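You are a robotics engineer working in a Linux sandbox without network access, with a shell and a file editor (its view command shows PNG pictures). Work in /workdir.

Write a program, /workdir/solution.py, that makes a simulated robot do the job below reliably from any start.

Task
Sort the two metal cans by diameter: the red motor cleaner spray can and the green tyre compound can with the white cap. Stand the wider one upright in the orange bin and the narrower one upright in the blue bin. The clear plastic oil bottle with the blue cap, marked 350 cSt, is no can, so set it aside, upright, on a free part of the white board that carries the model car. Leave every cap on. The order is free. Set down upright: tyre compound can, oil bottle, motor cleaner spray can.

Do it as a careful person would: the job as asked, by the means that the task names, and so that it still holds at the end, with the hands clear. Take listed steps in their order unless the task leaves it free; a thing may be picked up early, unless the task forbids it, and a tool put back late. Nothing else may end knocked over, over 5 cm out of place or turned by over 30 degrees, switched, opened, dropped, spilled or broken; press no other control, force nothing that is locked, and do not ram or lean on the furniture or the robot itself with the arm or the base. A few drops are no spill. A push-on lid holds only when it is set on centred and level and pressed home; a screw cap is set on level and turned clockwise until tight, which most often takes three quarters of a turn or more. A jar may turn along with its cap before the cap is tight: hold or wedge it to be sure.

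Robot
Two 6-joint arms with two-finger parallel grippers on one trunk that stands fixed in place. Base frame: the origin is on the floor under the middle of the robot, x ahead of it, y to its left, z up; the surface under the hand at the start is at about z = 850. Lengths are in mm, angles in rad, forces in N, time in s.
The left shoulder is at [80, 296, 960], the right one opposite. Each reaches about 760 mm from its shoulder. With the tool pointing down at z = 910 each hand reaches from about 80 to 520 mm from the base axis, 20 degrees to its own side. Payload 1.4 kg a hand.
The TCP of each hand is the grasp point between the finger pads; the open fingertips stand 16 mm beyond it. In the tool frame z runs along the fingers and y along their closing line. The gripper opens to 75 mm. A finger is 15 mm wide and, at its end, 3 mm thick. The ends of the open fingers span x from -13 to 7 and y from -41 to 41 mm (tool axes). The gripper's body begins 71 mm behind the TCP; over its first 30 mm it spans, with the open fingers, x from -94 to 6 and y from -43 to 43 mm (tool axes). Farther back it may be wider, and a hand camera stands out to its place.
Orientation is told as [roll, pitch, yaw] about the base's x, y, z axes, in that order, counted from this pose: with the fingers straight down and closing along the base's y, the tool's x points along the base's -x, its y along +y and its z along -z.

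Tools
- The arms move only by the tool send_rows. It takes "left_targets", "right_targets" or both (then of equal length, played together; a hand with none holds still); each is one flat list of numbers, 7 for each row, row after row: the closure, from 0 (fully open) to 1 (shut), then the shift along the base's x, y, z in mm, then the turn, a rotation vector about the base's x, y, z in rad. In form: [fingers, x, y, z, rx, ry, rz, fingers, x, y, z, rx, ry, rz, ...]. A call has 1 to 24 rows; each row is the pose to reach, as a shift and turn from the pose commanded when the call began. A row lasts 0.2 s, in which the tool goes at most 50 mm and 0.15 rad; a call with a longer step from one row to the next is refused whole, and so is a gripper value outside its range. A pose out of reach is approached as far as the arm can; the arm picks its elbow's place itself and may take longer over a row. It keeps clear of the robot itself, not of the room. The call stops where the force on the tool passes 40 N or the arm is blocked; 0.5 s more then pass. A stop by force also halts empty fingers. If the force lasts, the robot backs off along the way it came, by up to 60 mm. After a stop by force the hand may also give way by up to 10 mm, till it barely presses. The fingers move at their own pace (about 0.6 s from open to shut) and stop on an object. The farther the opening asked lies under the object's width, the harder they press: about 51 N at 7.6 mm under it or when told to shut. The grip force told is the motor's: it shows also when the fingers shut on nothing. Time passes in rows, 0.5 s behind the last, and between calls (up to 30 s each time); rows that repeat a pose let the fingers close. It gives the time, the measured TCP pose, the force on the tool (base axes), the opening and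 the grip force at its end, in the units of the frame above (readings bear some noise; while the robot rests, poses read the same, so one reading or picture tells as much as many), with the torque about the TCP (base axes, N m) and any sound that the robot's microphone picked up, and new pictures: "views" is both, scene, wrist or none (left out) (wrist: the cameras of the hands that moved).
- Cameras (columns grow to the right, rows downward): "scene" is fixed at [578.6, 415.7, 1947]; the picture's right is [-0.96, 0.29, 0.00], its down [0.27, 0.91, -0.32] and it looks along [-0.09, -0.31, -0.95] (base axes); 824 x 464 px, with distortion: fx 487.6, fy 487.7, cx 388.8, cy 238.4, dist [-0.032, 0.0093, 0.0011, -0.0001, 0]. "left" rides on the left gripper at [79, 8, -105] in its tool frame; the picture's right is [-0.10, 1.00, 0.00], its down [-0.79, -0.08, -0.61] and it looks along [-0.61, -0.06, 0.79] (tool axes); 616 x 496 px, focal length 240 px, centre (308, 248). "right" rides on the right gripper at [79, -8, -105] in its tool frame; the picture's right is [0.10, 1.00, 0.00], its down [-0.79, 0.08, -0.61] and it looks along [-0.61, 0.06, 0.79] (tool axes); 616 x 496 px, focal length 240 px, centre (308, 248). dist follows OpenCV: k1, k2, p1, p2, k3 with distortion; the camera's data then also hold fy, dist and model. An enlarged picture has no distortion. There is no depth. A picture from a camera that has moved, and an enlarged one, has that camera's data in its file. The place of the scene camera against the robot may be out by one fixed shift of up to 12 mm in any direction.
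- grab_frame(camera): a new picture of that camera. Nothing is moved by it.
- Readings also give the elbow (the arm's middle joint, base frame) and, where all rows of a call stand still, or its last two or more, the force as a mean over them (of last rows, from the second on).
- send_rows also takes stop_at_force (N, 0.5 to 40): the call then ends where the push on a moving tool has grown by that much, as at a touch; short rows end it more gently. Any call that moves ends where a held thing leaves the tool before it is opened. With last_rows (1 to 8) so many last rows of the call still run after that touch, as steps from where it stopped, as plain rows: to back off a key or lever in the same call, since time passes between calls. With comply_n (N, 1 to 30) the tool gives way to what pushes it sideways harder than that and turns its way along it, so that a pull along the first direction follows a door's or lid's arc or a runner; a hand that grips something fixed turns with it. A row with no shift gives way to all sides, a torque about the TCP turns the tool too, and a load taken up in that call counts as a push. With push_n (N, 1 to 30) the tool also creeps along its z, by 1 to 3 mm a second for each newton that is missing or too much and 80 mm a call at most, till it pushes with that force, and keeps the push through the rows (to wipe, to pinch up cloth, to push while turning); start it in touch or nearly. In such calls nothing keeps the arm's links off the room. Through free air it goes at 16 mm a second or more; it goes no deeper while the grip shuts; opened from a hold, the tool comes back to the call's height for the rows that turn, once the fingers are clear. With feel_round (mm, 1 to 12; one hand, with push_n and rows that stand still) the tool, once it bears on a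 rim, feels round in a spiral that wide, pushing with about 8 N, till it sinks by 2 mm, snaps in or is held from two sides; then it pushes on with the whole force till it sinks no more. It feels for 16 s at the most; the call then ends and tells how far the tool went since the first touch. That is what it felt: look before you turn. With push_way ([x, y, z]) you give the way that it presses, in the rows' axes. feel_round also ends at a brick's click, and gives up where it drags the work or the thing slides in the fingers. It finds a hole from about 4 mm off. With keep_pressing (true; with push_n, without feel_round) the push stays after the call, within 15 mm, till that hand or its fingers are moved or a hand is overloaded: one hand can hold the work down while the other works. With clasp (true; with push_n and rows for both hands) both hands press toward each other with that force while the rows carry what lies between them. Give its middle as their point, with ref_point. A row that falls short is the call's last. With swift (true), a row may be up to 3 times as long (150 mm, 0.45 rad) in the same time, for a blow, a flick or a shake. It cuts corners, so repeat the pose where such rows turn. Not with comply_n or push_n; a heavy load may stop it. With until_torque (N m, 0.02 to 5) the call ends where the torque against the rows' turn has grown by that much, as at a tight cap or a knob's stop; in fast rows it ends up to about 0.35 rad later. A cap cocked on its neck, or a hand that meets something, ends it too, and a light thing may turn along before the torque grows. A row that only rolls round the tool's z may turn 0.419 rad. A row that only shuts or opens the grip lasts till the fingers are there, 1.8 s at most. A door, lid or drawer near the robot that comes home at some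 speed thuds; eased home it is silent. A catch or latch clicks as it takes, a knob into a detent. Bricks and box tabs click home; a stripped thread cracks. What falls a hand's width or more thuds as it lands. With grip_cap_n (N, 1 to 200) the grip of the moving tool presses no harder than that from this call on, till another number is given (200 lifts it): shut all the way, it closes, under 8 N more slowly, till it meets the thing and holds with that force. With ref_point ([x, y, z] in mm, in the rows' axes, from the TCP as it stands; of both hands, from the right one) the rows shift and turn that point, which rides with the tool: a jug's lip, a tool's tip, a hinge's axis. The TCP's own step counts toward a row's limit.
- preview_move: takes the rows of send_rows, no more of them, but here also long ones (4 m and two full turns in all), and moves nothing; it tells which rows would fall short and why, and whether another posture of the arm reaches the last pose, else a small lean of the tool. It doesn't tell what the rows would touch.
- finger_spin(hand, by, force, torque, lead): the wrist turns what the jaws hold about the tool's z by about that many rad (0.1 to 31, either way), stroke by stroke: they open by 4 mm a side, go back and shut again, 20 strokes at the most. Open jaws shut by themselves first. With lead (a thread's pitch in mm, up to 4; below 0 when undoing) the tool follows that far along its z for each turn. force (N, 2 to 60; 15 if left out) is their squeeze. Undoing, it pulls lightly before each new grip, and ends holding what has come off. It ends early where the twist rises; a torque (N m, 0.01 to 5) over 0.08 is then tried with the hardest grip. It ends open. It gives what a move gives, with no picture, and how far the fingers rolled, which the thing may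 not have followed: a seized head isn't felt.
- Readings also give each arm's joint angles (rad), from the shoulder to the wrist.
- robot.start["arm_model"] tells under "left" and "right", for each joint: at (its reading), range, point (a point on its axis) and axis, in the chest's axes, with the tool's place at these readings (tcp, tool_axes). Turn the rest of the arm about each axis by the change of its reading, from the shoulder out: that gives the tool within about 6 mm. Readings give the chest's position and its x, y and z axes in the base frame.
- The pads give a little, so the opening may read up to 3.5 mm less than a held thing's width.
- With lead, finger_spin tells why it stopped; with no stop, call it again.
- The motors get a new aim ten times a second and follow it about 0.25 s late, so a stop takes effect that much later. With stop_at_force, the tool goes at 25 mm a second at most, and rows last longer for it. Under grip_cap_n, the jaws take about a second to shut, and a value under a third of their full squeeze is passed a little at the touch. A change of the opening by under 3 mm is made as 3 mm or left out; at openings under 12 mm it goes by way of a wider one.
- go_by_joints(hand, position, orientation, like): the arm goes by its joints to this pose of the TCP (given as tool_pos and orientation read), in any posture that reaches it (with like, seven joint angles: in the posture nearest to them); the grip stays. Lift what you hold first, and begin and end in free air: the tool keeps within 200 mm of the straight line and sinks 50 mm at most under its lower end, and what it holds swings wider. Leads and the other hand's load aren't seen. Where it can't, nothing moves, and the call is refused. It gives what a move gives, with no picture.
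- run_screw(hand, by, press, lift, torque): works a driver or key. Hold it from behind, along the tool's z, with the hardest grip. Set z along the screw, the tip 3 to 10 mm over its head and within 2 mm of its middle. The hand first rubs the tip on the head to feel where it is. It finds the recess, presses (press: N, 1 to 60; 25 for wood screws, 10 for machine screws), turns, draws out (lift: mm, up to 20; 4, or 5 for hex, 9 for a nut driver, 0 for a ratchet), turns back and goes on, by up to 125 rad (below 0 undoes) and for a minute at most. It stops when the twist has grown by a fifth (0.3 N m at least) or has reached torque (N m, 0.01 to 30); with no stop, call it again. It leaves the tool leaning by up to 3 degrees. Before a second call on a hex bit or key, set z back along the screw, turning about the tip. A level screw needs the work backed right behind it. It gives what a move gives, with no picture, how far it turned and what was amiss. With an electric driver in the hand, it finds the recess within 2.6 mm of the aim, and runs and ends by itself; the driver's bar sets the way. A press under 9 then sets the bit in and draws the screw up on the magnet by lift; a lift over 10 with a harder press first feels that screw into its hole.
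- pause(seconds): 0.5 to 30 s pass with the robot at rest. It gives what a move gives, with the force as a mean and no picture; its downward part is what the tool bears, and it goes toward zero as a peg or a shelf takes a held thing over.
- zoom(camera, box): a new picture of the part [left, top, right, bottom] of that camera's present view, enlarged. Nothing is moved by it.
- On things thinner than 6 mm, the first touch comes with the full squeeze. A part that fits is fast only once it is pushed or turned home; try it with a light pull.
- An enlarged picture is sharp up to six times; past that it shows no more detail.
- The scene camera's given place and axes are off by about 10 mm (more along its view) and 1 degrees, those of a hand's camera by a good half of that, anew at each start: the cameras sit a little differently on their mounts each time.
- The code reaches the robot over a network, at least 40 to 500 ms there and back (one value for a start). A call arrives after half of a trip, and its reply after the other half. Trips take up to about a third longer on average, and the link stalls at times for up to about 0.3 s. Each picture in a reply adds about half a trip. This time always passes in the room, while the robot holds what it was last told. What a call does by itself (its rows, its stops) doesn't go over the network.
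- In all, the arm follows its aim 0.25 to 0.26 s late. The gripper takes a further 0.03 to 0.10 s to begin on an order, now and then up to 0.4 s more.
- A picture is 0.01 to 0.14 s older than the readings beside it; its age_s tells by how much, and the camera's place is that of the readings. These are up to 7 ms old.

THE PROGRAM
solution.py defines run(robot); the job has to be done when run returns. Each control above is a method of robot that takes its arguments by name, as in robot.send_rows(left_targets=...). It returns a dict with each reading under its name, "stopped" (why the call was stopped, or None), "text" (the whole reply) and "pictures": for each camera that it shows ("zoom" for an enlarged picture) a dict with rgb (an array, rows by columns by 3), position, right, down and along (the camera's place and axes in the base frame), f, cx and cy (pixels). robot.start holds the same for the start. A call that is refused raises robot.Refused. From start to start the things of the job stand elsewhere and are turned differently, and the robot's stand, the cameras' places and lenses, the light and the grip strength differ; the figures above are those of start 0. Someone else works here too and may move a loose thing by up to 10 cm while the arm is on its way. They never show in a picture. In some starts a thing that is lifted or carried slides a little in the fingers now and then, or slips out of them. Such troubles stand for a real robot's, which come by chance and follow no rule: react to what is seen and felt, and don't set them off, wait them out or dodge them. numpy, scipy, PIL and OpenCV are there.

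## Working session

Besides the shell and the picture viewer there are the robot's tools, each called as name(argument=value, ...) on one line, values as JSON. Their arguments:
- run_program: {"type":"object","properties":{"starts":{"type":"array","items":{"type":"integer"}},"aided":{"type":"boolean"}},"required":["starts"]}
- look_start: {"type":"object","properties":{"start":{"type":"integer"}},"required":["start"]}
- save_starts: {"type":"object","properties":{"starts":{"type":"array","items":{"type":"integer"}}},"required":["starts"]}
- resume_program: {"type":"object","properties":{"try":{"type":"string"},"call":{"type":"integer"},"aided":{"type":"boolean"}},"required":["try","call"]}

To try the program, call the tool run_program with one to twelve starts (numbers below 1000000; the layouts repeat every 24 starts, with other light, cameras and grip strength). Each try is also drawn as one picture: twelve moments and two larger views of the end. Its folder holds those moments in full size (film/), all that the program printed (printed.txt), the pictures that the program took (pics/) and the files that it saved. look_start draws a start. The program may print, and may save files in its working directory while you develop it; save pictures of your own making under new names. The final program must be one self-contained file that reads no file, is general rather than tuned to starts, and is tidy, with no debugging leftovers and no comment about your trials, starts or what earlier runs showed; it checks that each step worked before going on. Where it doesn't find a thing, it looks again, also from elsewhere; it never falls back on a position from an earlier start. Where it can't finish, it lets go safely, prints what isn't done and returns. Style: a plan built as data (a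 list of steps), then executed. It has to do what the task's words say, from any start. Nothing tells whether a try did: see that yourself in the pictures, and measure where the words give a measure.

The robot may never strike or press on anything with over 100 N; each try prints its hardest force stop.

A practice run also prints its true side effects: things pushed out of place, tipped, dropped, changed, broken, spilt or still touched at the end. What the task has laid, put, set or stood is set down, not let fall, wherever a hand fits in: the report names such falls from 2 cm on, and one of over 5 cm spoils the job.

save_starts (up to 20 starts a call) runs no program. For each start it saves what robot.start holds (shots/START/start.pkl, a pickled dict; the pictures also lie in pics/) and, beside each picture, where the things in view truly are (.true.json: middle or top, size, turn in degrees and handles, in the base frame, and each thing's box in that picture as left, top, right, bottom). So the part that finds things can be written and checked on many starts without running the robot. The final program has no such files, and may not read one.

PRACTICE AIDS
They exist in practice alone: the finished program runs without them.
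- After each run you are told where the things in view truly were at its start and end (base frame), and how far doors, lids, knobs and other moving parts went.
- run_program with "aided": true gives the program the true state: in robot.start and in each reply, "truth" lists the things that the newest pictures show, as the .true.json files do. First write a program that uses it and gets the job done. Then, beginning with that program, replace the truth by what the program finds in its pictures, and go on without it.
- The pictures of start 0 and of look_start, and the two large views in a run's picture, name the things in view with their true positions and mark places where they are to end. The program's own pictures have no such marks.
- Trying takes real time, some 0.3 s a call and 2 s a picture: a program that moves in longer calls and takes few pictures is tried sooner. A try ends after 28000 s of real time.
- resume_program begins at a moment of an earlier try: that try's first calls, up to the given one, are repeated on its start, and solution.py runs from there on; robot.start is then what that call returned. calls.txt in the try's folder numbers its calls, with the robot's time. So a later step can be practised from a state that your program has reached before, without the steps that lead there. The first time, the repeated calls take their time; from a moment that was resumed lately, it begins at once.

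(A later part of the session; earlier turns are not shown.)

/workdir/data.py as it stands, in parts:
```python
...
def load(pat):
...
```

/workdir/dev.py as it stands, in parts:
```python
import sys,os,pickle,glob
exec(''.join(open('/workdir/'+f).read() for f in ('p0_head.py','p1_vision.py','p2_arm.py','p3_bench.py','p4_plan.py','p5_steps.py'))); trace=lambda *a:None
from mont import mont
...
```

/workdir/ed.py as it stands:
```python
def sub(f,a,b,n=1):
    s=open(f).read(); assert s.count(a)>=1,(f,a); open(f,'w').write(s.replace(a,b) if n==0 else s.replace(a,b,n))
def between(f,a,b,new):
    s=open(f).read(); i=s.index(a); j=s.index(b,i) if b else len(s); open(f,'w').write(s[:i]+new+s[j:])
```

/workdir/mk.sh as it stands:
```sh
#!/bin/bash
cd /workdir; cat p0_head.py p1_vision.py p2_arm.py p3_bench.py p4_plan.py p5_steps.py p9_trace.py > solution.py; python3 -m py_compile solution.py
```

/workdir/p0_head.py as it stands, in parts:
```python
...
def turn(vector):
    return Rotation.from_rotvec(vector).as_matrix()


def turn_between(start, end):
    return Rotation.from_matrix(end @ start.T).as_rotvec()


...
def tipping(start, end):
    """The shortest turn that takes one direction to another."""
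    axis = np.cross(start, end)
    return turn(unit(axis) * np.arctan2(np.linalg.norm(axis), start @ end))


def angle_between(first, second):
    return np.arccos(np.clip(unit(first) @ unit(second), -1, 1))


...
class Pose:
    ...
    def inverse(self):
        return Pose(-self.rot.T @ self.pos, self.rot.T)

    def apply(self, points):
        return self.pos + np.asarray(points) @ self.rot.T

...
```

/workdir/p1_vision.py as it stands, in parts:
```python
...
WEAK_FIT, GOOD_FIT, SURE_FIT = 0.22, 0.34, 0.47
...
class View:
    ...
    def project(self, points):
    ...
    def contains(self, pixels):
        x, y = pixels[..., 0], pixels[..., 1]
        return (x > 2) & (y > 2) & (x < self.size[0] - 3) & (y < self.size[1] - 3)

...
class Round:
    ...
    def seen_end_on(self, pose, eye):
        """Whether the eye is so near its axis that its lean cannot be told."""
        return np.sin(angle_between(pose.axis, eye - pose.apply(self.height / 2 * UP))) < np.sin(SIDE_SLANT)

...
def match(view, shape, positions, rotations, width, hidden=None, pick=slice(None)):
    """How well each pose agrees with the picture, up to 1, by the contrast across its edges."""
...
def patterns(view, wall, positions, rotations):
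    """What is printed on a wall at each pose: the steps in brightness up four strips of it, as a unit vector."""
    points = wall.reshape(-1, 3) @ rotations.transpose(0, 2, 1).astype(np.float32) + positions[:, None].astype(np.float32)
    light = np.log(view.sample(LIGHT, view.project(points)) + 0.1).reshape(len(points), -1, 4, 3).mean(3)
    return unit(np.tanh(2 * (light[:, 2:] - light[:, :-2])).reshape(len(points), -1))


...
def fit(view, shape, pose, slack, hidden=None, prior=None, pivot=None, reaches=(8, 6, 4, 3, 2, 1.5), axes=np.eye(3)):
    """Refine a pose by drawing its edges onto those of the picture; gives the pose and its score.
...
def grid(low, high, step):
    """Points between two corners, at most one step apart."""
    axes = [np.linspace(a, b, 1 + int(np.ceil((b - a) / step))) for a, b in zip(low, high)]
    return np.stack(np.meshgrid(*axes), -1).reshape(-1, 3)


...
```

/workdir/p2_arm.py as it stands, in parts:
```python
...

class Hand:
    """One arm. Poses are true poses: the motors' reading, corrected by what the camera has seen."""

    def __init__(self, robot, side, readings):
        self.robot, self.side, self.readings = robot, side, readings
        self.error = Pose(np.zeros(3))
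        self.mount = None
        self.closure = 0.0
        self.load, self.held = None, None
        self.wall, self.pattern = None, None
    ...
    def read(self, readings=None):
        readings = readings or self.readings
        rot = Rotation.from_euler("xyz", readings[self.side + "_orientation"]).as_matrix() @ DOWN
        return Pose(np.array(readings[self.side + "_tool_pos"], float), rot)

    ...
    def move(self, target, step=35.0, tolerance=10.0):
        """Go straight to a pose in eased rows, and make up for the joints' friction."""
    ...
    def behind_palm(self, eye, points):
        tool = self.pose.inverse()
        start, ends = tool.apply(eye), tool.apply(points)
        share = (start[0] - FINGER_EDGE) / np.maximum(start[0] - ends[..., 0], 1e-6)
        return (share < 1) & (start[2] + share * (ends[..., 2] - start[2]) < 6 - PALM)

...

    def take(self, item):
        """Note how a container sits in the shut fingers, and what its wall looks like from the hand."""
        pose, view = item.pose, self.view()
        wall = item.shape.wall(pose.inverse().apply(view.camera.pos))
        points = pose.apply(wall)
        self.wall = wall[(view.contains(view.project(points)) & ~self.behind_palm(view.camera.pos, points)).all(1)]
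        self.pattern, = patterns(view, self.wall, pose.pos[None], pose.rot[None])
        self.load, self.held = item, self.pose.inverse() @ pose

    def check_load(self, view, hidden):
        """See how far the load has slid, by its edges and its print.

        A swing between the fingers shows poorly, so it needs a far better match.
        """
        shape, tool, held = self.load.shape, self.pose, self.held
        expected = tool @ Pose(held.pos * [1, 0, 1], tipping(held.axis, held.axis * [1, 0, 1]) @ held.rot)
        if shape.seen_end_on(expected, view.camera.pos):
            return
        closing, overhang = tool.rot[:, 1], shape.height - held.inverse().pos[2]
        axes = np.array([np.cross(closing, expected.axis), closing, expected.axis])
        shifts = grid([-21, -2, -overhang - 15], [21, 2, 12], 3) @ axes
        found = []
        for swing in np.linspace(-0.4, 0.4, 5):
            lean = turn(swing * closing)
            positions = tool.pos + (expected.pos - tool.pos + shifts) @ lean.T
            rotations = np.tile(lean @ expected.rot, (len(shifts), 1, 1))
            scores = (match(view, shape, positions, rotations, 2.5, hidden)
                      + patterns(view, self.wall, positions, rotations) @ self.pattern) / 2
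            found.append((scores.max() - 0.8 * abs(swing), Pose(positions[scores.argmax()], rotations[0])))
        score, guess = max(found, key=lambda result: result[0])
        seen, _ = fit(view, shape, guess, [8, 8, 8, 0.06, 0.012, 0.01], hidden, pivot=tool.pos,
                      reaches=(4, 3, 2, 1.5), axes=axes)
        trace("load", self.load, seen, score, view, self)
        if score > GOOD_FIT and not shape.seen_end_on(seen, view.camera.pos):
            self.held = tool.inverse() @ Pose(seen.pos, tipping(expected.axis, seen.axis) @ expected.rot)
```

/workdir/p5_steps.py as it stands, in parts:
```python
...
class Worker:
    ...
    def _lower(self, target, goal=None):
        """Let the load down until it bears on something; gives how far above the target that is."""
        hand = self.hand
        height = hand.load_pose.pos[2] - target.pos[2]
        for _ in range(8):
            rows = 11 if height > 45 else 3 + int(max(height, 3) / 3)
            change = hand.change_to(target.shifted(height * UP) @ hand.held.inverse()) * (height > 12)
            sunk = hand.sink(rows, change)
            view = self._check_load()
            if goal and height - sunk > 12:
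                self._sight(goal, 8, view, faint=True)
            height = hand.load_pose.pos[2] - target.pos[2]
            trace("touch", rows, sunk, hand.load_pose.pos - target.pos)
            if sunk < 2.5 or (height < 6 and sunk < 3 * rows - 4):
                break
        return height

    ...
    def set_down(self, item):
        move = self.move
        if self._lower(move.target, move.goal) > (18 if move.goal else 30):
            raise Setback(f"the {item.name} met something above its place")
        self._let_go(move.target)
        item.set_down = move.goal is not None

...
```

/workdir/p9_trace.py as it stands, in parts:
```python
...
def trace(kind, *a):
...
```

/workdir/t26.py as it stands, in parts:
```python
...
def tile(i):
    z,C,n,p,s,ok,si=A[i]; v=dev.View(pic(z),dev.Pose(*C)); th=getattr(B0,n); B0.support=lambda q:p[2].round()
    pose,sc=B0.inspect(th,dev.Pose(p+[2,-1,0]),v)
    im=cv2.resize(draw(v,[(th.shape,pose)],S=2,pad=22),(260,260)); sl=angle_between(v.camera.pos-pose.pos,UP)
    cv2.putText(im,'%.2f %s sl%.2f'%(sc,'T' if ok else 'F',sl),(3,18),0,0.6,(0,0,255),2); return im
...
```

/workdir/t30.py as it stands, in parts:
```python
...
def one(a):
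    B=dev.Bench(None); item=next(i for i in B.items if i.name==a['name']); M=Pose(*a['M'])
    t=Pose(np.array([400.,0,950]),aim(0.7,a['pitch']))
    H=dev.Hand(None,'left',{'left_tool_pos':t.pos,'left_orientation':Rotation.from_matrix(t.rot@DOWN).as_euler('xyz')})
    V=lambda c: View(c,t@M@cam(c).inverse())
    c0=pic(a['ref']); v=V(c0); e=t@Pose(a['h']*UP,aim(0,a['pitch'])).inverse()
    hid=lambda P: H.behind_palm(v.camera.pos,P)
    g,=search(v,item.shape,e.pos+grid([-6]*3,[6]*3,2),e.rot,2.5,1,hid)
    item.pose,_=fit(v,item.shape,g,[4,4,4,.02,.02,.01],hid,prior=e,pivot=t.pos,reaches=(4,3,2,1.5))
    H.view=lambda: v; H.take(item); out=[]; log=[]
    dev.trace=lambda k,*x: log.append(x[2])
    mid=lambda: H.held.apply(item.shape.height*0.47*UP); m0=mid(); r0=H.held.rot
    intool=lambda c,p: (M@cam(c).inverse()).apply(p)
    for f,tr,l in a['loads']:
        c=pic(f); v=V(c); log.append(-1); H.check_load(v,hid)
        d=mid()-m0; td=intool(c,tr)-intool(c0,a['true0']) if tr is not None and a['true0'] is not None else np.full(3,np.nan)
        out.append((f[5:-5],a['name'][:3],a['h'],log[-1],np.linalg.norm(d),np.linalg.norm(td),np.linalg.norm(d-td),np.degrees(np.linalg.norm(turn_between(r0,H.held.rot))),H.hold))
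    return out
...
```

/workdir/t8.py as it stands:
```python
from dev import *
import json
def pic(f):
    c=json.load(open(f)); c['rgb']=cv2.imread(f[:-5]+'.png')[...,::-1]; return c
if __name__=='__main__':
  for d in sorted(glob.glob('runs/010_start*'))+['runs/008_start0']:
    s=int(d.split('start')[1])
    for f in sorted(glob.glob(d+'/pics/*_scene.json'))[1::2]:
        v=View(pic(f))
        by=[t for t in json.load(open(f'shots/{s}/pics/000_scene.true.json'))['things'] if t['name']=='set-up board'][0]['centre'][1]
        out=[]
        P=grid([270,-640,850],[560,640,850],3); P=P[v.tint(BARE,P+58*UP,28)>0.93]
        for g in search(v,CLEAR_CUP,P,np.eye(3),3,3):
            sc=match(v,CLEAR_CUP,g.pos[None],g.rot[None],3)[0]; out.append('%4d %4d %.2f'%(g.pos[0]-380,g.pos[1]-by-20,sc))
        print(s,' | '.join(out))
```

```bash
cd /workdir && python3 -c "
import pickle,numpy as np
R=pickle.load(open('/tmp/R.pkl','rb')); A=pickle.load(open('loads2.pkl','rb')); k=0
import re
for a in A:
    r=R[k:k+len(a['loads'])]; k+=len(r)
    old=np.linalg.norm(np.cumsum([np.array(re.findall(r'\[(.*?)\]',l)[0].split(),float)*(float(l.split()[-1])>0.34) for _,_,l in a['loads']],0),axis=1)
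    new=np.array([x[4] for x in r]); sc=np.array([x[3] for x in r])
    if np.abs(new-old).max()>7 or sc.min()<0.42: print(r[0][0][:11],r[0][1],round(a['h']),a['pitch'],'new',new.round().astype(int).tolist(),'old',old.round().astype(int).tolist(),'sc',sc.round(2).tolist())
" | head -30
```

```text
015_start20 tyr 32 0.86 new [4, 7, 7, 8, 9, 8] old [0, 20, 21, 20, 19, 18] sc [0.4, 0.36, 0.35, 0.37, 0.35, 0.36]
022_start61 oil 54 0.7 new [45, 45] old [32, 32] sc [0.68, 0.16]
022_start62 oil 54 0.7 new [2, 2, 2, 2, 2] old [31, 32, 31, 31, 31] sc [0.67, 0.72, 0.72, 0.7, 0.7]
023_start61 tyr 36 0.63 new [0] old [0] sc [0.26]
023_start76 tyr 36 0.77 new [1, 0, 0, 0, 2] old [1, 0, 2, 0, 13] sc [0.81, 0.81, 0.81, 0.76, 0.51]
023_start77 oil 44 0.8 new [3, 6, 5, 6, 4, 0] old [30, 29, 48, 51, 51, 51] sc [0.63, 0.62, 0.62, 0.61, 0.61, 0.62]
```

```bash
cd /workdir && for r in 022_start62 015_start20; do grep -E "^(step (lift|set_down|withdraw)|truth|load|touch|move|SETB)" runs/$r/trace.txt | cut -c1-130 | awk -v r=$r '/^move/{m=$0; n++} {if ((r=="022_start62" && n==2) || (r=="015_start20" && n==4)) print}' | head -22; done
```

```text
move left pitch 0.7 grasp [380.8 140.9 904.1] swing -0.52 target [646.3 299.4 867.7] cost 17.9 white board 898.0
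step lift oil bottle
truth ('damper oi', [373.0, 145.0, 920.0], -164.0, 2)
truth ('damper oi', [377.0, 144.0, 929.0], -164.0, 1)
truth ('damper oi', [380.0, 143.0, 992.0], -164.0, 1)
load 19 oil bottle slid [  3.5  -1.  -30.5] [ 0.6 -0.9 -0. ] score 0.52
truth ('damper oi', [587.0, 293.0, 1033.0], -109.0, 2)
truth ('damper oi', [588.0, 300.0, 1025.0], -107.0, 2)
load 20 oil bottle slid [ 1.3 -0.1 -0.9] [-0.1  0.   0. ] score 0.48
truth ('damper oi', [640.0, 302.0, 975.0], -107.0, 2)
load 22 oil bottle slid [ 0.1 -0.2  1.3] [-0.1  0.   0. ] score 0.48
step set_down oil bottle
truth ('damper oi', [644.0, 306.0, 927.0], -107.0, 2)
load 24 oil bottle slid [-0.6 -0.  -0.5] [ 0.1  0.  -0. ] score 0.5
touch 12 46.43 [  0.46   1.24 -19.78]
load 25 oil bottle slid [ 0.1 -0.   0. ] [-0.1  0.  -0. ] score 0.49
touch 4 5.21 [  2.93   1.09 -24.91]
step withdraw
move right pitch 0.86 grasp [ 505.2 -169.4  881.7] swing 1.18 target [ 490.  -152.2  850. ] cost 119.8 None 855.0
SETBACK the tyre compound can is not where it was
step withdraw
```

```bash
cd /workdir && cat > /tmp/e1.py <<'EOF'
from ed import *
between('p2_arm.py','    def take(self',None,'''    def take(self, item):
        """Note how a container sits in the shut fingers, and what its wall looks like from the hand."""
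        self.load, self.held = item, self.pose.inverse() @ item.pose
        pose, view = self.pose @ centred(self.held), self.view()
        wall = item.shape.wall(pose.inverse().apply(view.camera.pos))
        points = pose.apply(wall)
        self.wall = wall[(view.contains(view.project(points)) & ~self.behind_palm(view.camera.pos, points)).all(1)]
        self.pattern, = patterns(view, self.wall, pose.pos[None], pose.rot[None])

    def check_load(self, view, hidden):
        """See how far the load has slid, by its edges and its print.

        A swing between the fingers shows poorly, so it needs a far better match.
        """
        def best(near, shifts, swings):
            found = []
            for lean in turn(np.outer(swings, closing)):
                positions = tool.pos + (near.pos - tool.pos + shifts @ axes) @ lean.T
                rotations = np.tile(lean @ near.rot, (len(shifts), 1, 1))
                scores = (match(view, shape, positions, rotations, 2.5, hidden)
                          + patterns(view, self.wall, positions, rotations) @ self.pattern) / 2
                scores -= 0.5 * angle_between(rotations[0, :, 2], expected.axis)
                found.append((scores.max(), Pose(positions[scores.argmax()], rotations[0])))
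            return max(found, key=lambda result: result[0])

        shape, tool = self.load.shape, self.pose
        expected = tool @ centred(self.held)
        if shape.seen_end_on(expected, view.camera.pos):
            return
        closing, overhang = tool.rot[:, 1], shape.height - self.held.inverse().pos[2]
        axes = np.array([np.cross(closing, expected.axis), closing, expected.axis])
        _, guess = best(expected, grid([-24, -2, -overhang - 15], [24, 2, 12], 3), np.linspace(-0.4, 0.4, 5))
        score, guess = best(guess, grid([-3, -2, -2], [3, 2, 2], 1), np.linspace(-0.1, 0.1, 5))
        seen, _ = fit(view, shape, guess, [0.7, 4, 0.7, 0.06, 0.005, 0.005], hidden, pivot=tool.pos,
                      reaches=(3, 2, 1.5), axes=axes)
        trace("load", self.load, seen, score, view, self)
        if score > GOOD_FIT and not shape.seen_end_on(seen, view.camera.pos):
            self.held = tool.inverse() @ Pose(seen.pos, tipping(expected.axis, seen.axis) @ expected.rot)


''')
sub('p2_arm.py','''class Hand:
''','''def centred(held):
    """A pose in the tool frame, as the shut fingers force it: midway between them and parallel to them."""
    return Pose(held.pos * [1, 0, 1], tipping(held.axis, held.axis * [1, 0, 1]) @ held.rot)


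class Hand:
''')
s=open('t30.py').read()
s=s[:s.index("        d=mid()-m0")]+'''        e=H.held; o=(H.held.inverse()@h0).pos
        out.append((f[5:-5],a['name'][:3],a['h'],log[-1],np.linalg.norm(H.held.pos-h0.pos),o[2],np.hypot(*o[:2]),np.degrees(turn_between(r0,H.held.rot))[1],H.hold))
    return out
if __name__=='__main__':
    O=Pool(2).map(one,A); R=[r for o in O for r in o]; pickle.dump(O,open('/tmp/R.pkl','wb'))
    for n in ('mot','tyr','oil'):
        X=np.array([r[3:] for o in O for r in o[:-1] if r[1]==n and max(x[4] for x in o)<9]); print(n,len(X),'score',np.percentile(X[:,0],[0,2,10,50]).round(2).tolist(),*[(k,np.percentile(abs(X[:,i]),[50,90,100]).round(1).tolist()) for i,k in ((2,'along'),(3,'across'),(4,'swing'))])
    for o in O:
        X=np.array([r[3:] for r in o])
        if X[:,1].max()>=9 or X[:,0].min()<0.42: print(o[0][0][:11],o[0][1],'sc %.2f'%X[:,0].min(),'al',X[[0,-1],2].round().tolist(),'ac',X[[0,-1],3].round().tolist(),'sw',X[[0,-1],4].round().tolist(),'hold %.0f'%X[0,5])
'''
s=s.replace("m0=mid(); r0=H.held.rot","m0=mid(); h0=dev.centred(H.held); r0=h0.rot")
open('t30.py','w').write(s)
EOF
PYTHONPATH=. python3 /tmp/e1.py && time OMP_NUM_THREADS=1 OPENBLAS_NUM_THREADS=1 python3 t30.py | head -50
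```

```text
mot 250 score [0.72, 0.76, 0.8, 0.85] ('along', [0.3, 1.0, 8.0]) ('across', [0.6, 1.8, 2.8]) ('swing', [0.1, 0.3, 0.5])
tyr 222 score [0.39, 0.52, 0.75, 0.82] ('along', [0.4, 0.9, 3.1]) ('across', [0.9, 2.7, 7.8]) ('swing', [0.1, 0.3, 1.2])
oil 154 score [0.62, 0.63, 0.68, 0.77] ('along', [0.6, 1.9, 8.4]) ('across', [1.6, 3.3, 4.7]) ('swing', [0.1, 2.9, 5.7])
014_start13 oil sc 0.86 al [23.0, 28.0] ac [1.0, 2.0] sw [0.0, 0.0] hold 4
015_start14 mot sc 0.72 al [24.0, 28.0] ac [21.0, 19.0] sw [0.0, 1.0] hold 4
015_start2/ mot sc 0.72 al [21.0, 19.0] ac [14.0, 16.0] sw [0.0, -3.0] hold 13
015_start20 tyr sc 0.39 al [-1.0, 3.0] ac [3.0, 7.0] sw [-0.0, -0.0] hold 46
015_start23 mot sc 0.73 al [15.0, 15.0] ac [9.0, 11.0] sw [0.0, 1.0] hold 20
015_start23 oil sc 0.83 al [18.0, 19.0] ac [1.0, 2.0] sw [0.0, 1.0] hold 9
015_start8/ mot sc 0.79 al [19.0, 21.0] ac [12.0, 12.0] sw [0.0, 1.0] hold 15
016_start16 oil sc 0.82 al [9.0, 9.0] ac [2.0, 2.0] sw [-3.0, -3.0] hold 15
016_start2/ oil sc 0.84 al [15.0, 15.0] ac [2.0, 2.0] sw [-0.0, -0.0] hold 8
017_start16 oil sc 0.80 al [12.0, 12.0] ac [3.0, 3.0] sw [-3.0, -3.0] hold 22
017_start2/ mot sc 0.74 al [20.0, 18.0] ac [16.0, 16.0] sw [0.0, -1.0] hold 10
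017_start6/ mot sc 0.77 al [21.0, 20.0] ac [17.0, 18.0] sw [0.0, 0.0] hold 13
018_start16 oil sc 0.79 al [15.0, 15.0] ac [4.0, 4.0] sw [-3.0, -3.0] hold 17
018_start2/ mot sc 0.76 al [17.0, 17.0] ac [12.0, 12.0] sw [0.0, 0.0] hold 21
019_start16 tyr sc 0.62 al [23.0, 24.0] ac [3.0, 3.0] sw [0.0, 1.0] hold 22
021_start54 tyr sc 0.61 al [11.0, 14.0] ac [3.0, 1.0] sw [0.0, 1.0] hold 37
022_start61 oil sc 0.19 al [44.0, 44.0] ac [25.0, 25.0] sw [0.0, 0.0] hold -17
022_start63 mot sc 0.74 al [13.0, 14.0] ac [9.0, 10.0] sw [0.0, -2.0] hold 24
023_start61 tyr sc 0.25 al [-0.0, -0.0] ac [1.0, 1.0] sw [0.0, 0.0] hold 43
023_start61 tyr sc 0.70 al [27.0, 28.0] ac [7.0, 6.0] sw [0.0, 1.0] hold 10
023_start61 oil sc 0.75 al [12.0, 12.0] ac [3.0, 2.0] sw [-0.0, -0.0] hold 34
023_start61 tyr sc 0.57 al [0.0, 9.0] ac [1.0, 1.0] sw [-0.0, -0.0] hold 41
023_start74 tyr sc 0.55 al [29.0, 28.0] ac [1.0, 10.0] sw [-0.0, 0.0] hold 19
023_start74 mot sc 0.72 al [-0.0, 11.0] ac [1.0, 1.0] sw [-0.0, -0.0] hold 52
023_start77 mot sc 0.79 al [40.0, 40.0] ac [24.0, 24.0] sw [3.0, 3.0] hold -6
real	4m57.973s
user	8m31.669s
sys	0m54.449s
```

```bash
cd /workdir && sed -i 's/scores -= 0.5 \* angle_between/scores -= angle_between/' p2_arm.py && for d in runs/02[23]_start*; do awk '/^step set_down/{printf "%s:",substr($3,1,3)} /^touch/{gsub(/[\[\]]/,""); printf " %d/%.0f/%.0f",$2,$3,$NF} /^step withdraw/{printf " | "} END{print ""}' $d/trace.txt | tr -s ' |'; done | cut -c1-170
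```

```text
tyr: 11/24/37 15/34/3 | oil: 10/13/15 7/10/2 | | | mot: 11/41/19 9/16/3 | 
mot: 11/28/20 9/17/3 | | tyr: 11/28/33 14/31/2 | | | | | | | | | 
mot: 11/31/25 11/23/3 | oil: 12/46/-20 4/5/-25 | tyr: 11/34/25 11/22/3 | 
mot: 11/42/10 6/6/4 | oil: 11/21/5 | tyr: 11/27/33 13/30/2 | 
tyr: 11/29/31 13/28/2 | mot: 11/32/28 12/24/4 | oil: 11/20/5 | 
tyr: 11/27/32 13/28/0 | mot: 11/31/28 12/24/4 | oil: 12/21/6 5/0/6 | 
 | tyr: 11/31/29 12/25/2 | mot: 11/34/26 11/22/4 | oil: 10/17/5 | 
tyr: 11/27/31 13/28/2 | mot: 11/29/29 12/25/4 | oil: 11/16/11 6/0/11 | 
 | 11/16/39 16/36/3 | mot: 11/34/28 12/25/3 | oil: 10/16/7 5/-0/7 | tyr: 11/29/33 14/31/2 | 
tyr: 11/33/32 13/29/3 | mot: 11/29/30 12/28/2 | oil: 11/21/3 | 
tyr: 11/27/30 12/28/2 | mot: 11/28/32 13/29/3 | oil: 10/17/7 5/-0/6 | 
tyr: 11/29/33 14/30/3 | | mot: 11/36/15 8/11/4 | oil: 11/17/8 5/0/8 | 
mot: 11/30/31 13/28/4 | oil: 9/15/5 | tyr: 11/29/33 13/30/3 | 
tyr: 11/28/37 15/34/2 | mot: 11/33/20 9/18/3 | oil: 11/11/14 7/0/13 | 
tyr: 11/27/35 14/32/2 | mot: 11/30/29 12/24/5 | oil: 10/15/8 5/0/8 | 
tyr: 11/27/34 14/37/-2 | mot: 11/32/31 13/28/4 | oil: 9/16/3 | 
tyr: 11/27/32 13/30/-10 | mot: 11/33/28 12/25/4 | oil: 11/16/8 5/0/8 | 
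tyr: 11/33/27 12/24/2 | 17/41/3 | mot: 11/29/29 12/26/3 | oil: 11/24/2 | | | | | | | | | | 
tyr: 11/26/35 14/33/3 | mot: 11/30/30 12/25/4 | oil: 13/27/5 | 
tyr: 11/29/36 14/33/2 | | mot: 11/34/21 10/18/3 | oil: 12/21/7 5/-0/7 | 
```

```bash
cd /workdir && for s in 71 73; do n=$(grep -n "step carry oil" runs/023_start$s/trace.txt | head -1 | cut -d: -f1); grep "^move.*board" runs/023_start$s/trace.txt | cut -c1-110; sed -n "$((n-1)),\$p" runs/023_start$s/trace.txt | awk '/step retire/{exit} {print}' | grep -v "^load" | cut -c1-150; grep "inspect white" runs/023_start$s/trace.txt | head -1; done
```

```text
move left pitch 0.8 grasp [471.8 -17.4 894.1] swing -0.91 target [644.4 202.7 866.7] cost 23.2 white board 880
hold 49.6
step carry oil bottle
route [605. 226. 980.]
truth ('damper oi', [600.0, 221.0, 1005.0], 61.0, 1)
send l 127.8 [600.3 223.2 989.2] F [-3.2, 0.3, -1.2] gap 35.8 52.0 
truth ('damper oi', [606.0, 226.0, 996.0], 62.0, 1)
send l 128.8 [605.7 227.1 980.2] F [-8.5, -0.1, -2.6] gap 35.8 52.3 
sight 24 white boar off 7 [ 7.7 -1.3  2.2] [-0.8 -2.1  0.1] score 0.84 err [-2.  -2.4 -6.7] [-0.1 -0.8  0.5]
truth ('damper oi', [646.0, 208.0, 943.0], 62.0, 3)
send l 132.3 [643.1 205.8 934.2] F [-10.1, 0.5, -0.6] gap 35.8 51.8 
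sight 26 white boar off 4 [-0.8 -4.6  0.8] [-0.1 -0.2 -0.3] score 0.82 err [-0.9  0.9 -7.8] [-0.3 -0.6  0.3]
miss 25 [0.71 9.2  0.81]
truth ('damper oi', [647.0, 194.0, 937.0], 61.0, 3)
send l 134.4 [644.1 196.4 928.7] F [3.0, -0.6, 0.1] gap 35.8 51.9 
sight 28 white boar off 1 [-0.1  1.1  1.4] [ 0.1 -0.1  0. ] score 0.81 err [-0.6  0.3 -6.4] [-0.2 -0.5  0.2]
miss 25 [ 2.89 -6.35 -6.2 ]
send l 136.5 [643.5 200.3 927.1] F [10.2, -0.9, -0.4] gap 35.8 52.2 
send l 137.6 [640.1 202.5 929. ] F [4.9, 0.0, -1.5] gap 35.8 52.3 
sight 30 white boar off 3 [1.5 3.8 0.9] [ 0.  -0.2  0.3] score 0.82 err [-1.1 -2.4 -5.5] [ 0.2 -0.4  0.3]
miss 25 [-3.4  -2.25 -5.05]
step set_down oil bottle
truth ('damper oi', [644.0, 201.0, 923.0], 62.0, 4)
send l 141.1 [641.9 202.2 913.4] F [3.5, -0.5, 0.3] gap 35.8 51.5 
touch 9 15.4 [ 0.59 -0.33  4.85]
send l 143.9 [641.5 201.9 913. ] F [-1.9, -0.9, -0.6] gap 50.9 0.0 
step withdraw
send l 145.6 [626.6 215.2 936.2] F [7.0, -0.7, 0.7] gap 50.9 0.1 
send l 147.2 [580.4 240.8 984. ] F [10.8, 0.1, 1.6] gap 50.9 0.0 
inspect white board [810.91 100.24 849.55] [0. 0. 1.] 0.75
move left pitch 0.71 grasp [510.9  59.2 894.1] swing 0.29 target [637.2 247.9 866.9] cost 8.1 white board 880.
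hold 41.42
step carry oil bottle
route [596. 256. 985.]
truth ('damper oi', [596.0, 251.0, 1002.0], -11.0, 3)
send l 159.5 [596.3 254.5 995.5] F [2.4, -1.1, 0.0] gap 35.7 50.0 
send l 160.5 [596.  255.5 988. ] F [-4.4, -0.8, -0.9] gap 35.7 50.3 
sight 39 white boar off 20 [15.  12.7  2.3] [ 2.1 -2.6 -0.4] score 0.85 err [14.5 -4.9 -1.1] [1.  3.3 1.2]
truth ('damper oi', [646.0, 254.0, 937.0], -12.0, 1)
send l 164.0 [637.6 247.2 934.5] F [-13.5, 0.6, -3.4] gap 35.7 49.6 
sight 41 white boar off 1 [-0.4 -1.1 -1.6] [ 0.  -0.  -0.1] score 0.82 err [13.2 -3.9 -2.3] [0.9 3.3 1.1]
miss 25 [-2.9   0.21 -1.92]
step set_down oil bottle
truth ('damper oi', [655.0, 254.0, 922.0], -12.0, 3)
send l 167.6 [647.6 247.3 921.3] F [8.6, -1.3, 4.4] gap 35.7 49.8 
touch 10 14.92 [ 8.67 -0.31  8.09]
send l 169.8 [648.1 247.2 921.3] F [6.3, 0.4, 4.0] gap 35.7 49.8 
touch 5 0.02 [ 9.4  -0.37  8.26]
send l 172.1 [646.  247.5 915.7] F [-1.1, 1.3, 0.4] gap 50.9 0.1 
step withdraw
send l 173.7 [624.4 250.3 933.1] F [6.9, -0.5, 0.8] gap 50.9 0.1 
send l 175.3 [581.7 259.8 991.8] F [9.8, -0.9, 1.9] gap 50.9 0.0 
inspect white board [803.78 145.55 850.18] [-0.  0.  1.] 0.8
```

```bash
cd /workdir && cat > /tmp/e1.py <<'EOF'
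from ed import *
sub('p5_steps.py','rows = 11 if height > 45 else 3 + int(max(height, 3) / 3)','rows = 11 if height > 45 else 6 + int(max(height, 0) / 3)')
sub('p5_steps.py','if sunk < 2.5 or (height < 6 and sunk < 3 * rows - 4):','if sunk < 2.5:')
sub('p5_steps.py','> (18 if move.goal else 30)','> (21 if move.goal else 30)')
EOF
PYTHONPATH=. python3 /tmp/e1.py && ./mk.sh
```

```text
(no output)
```

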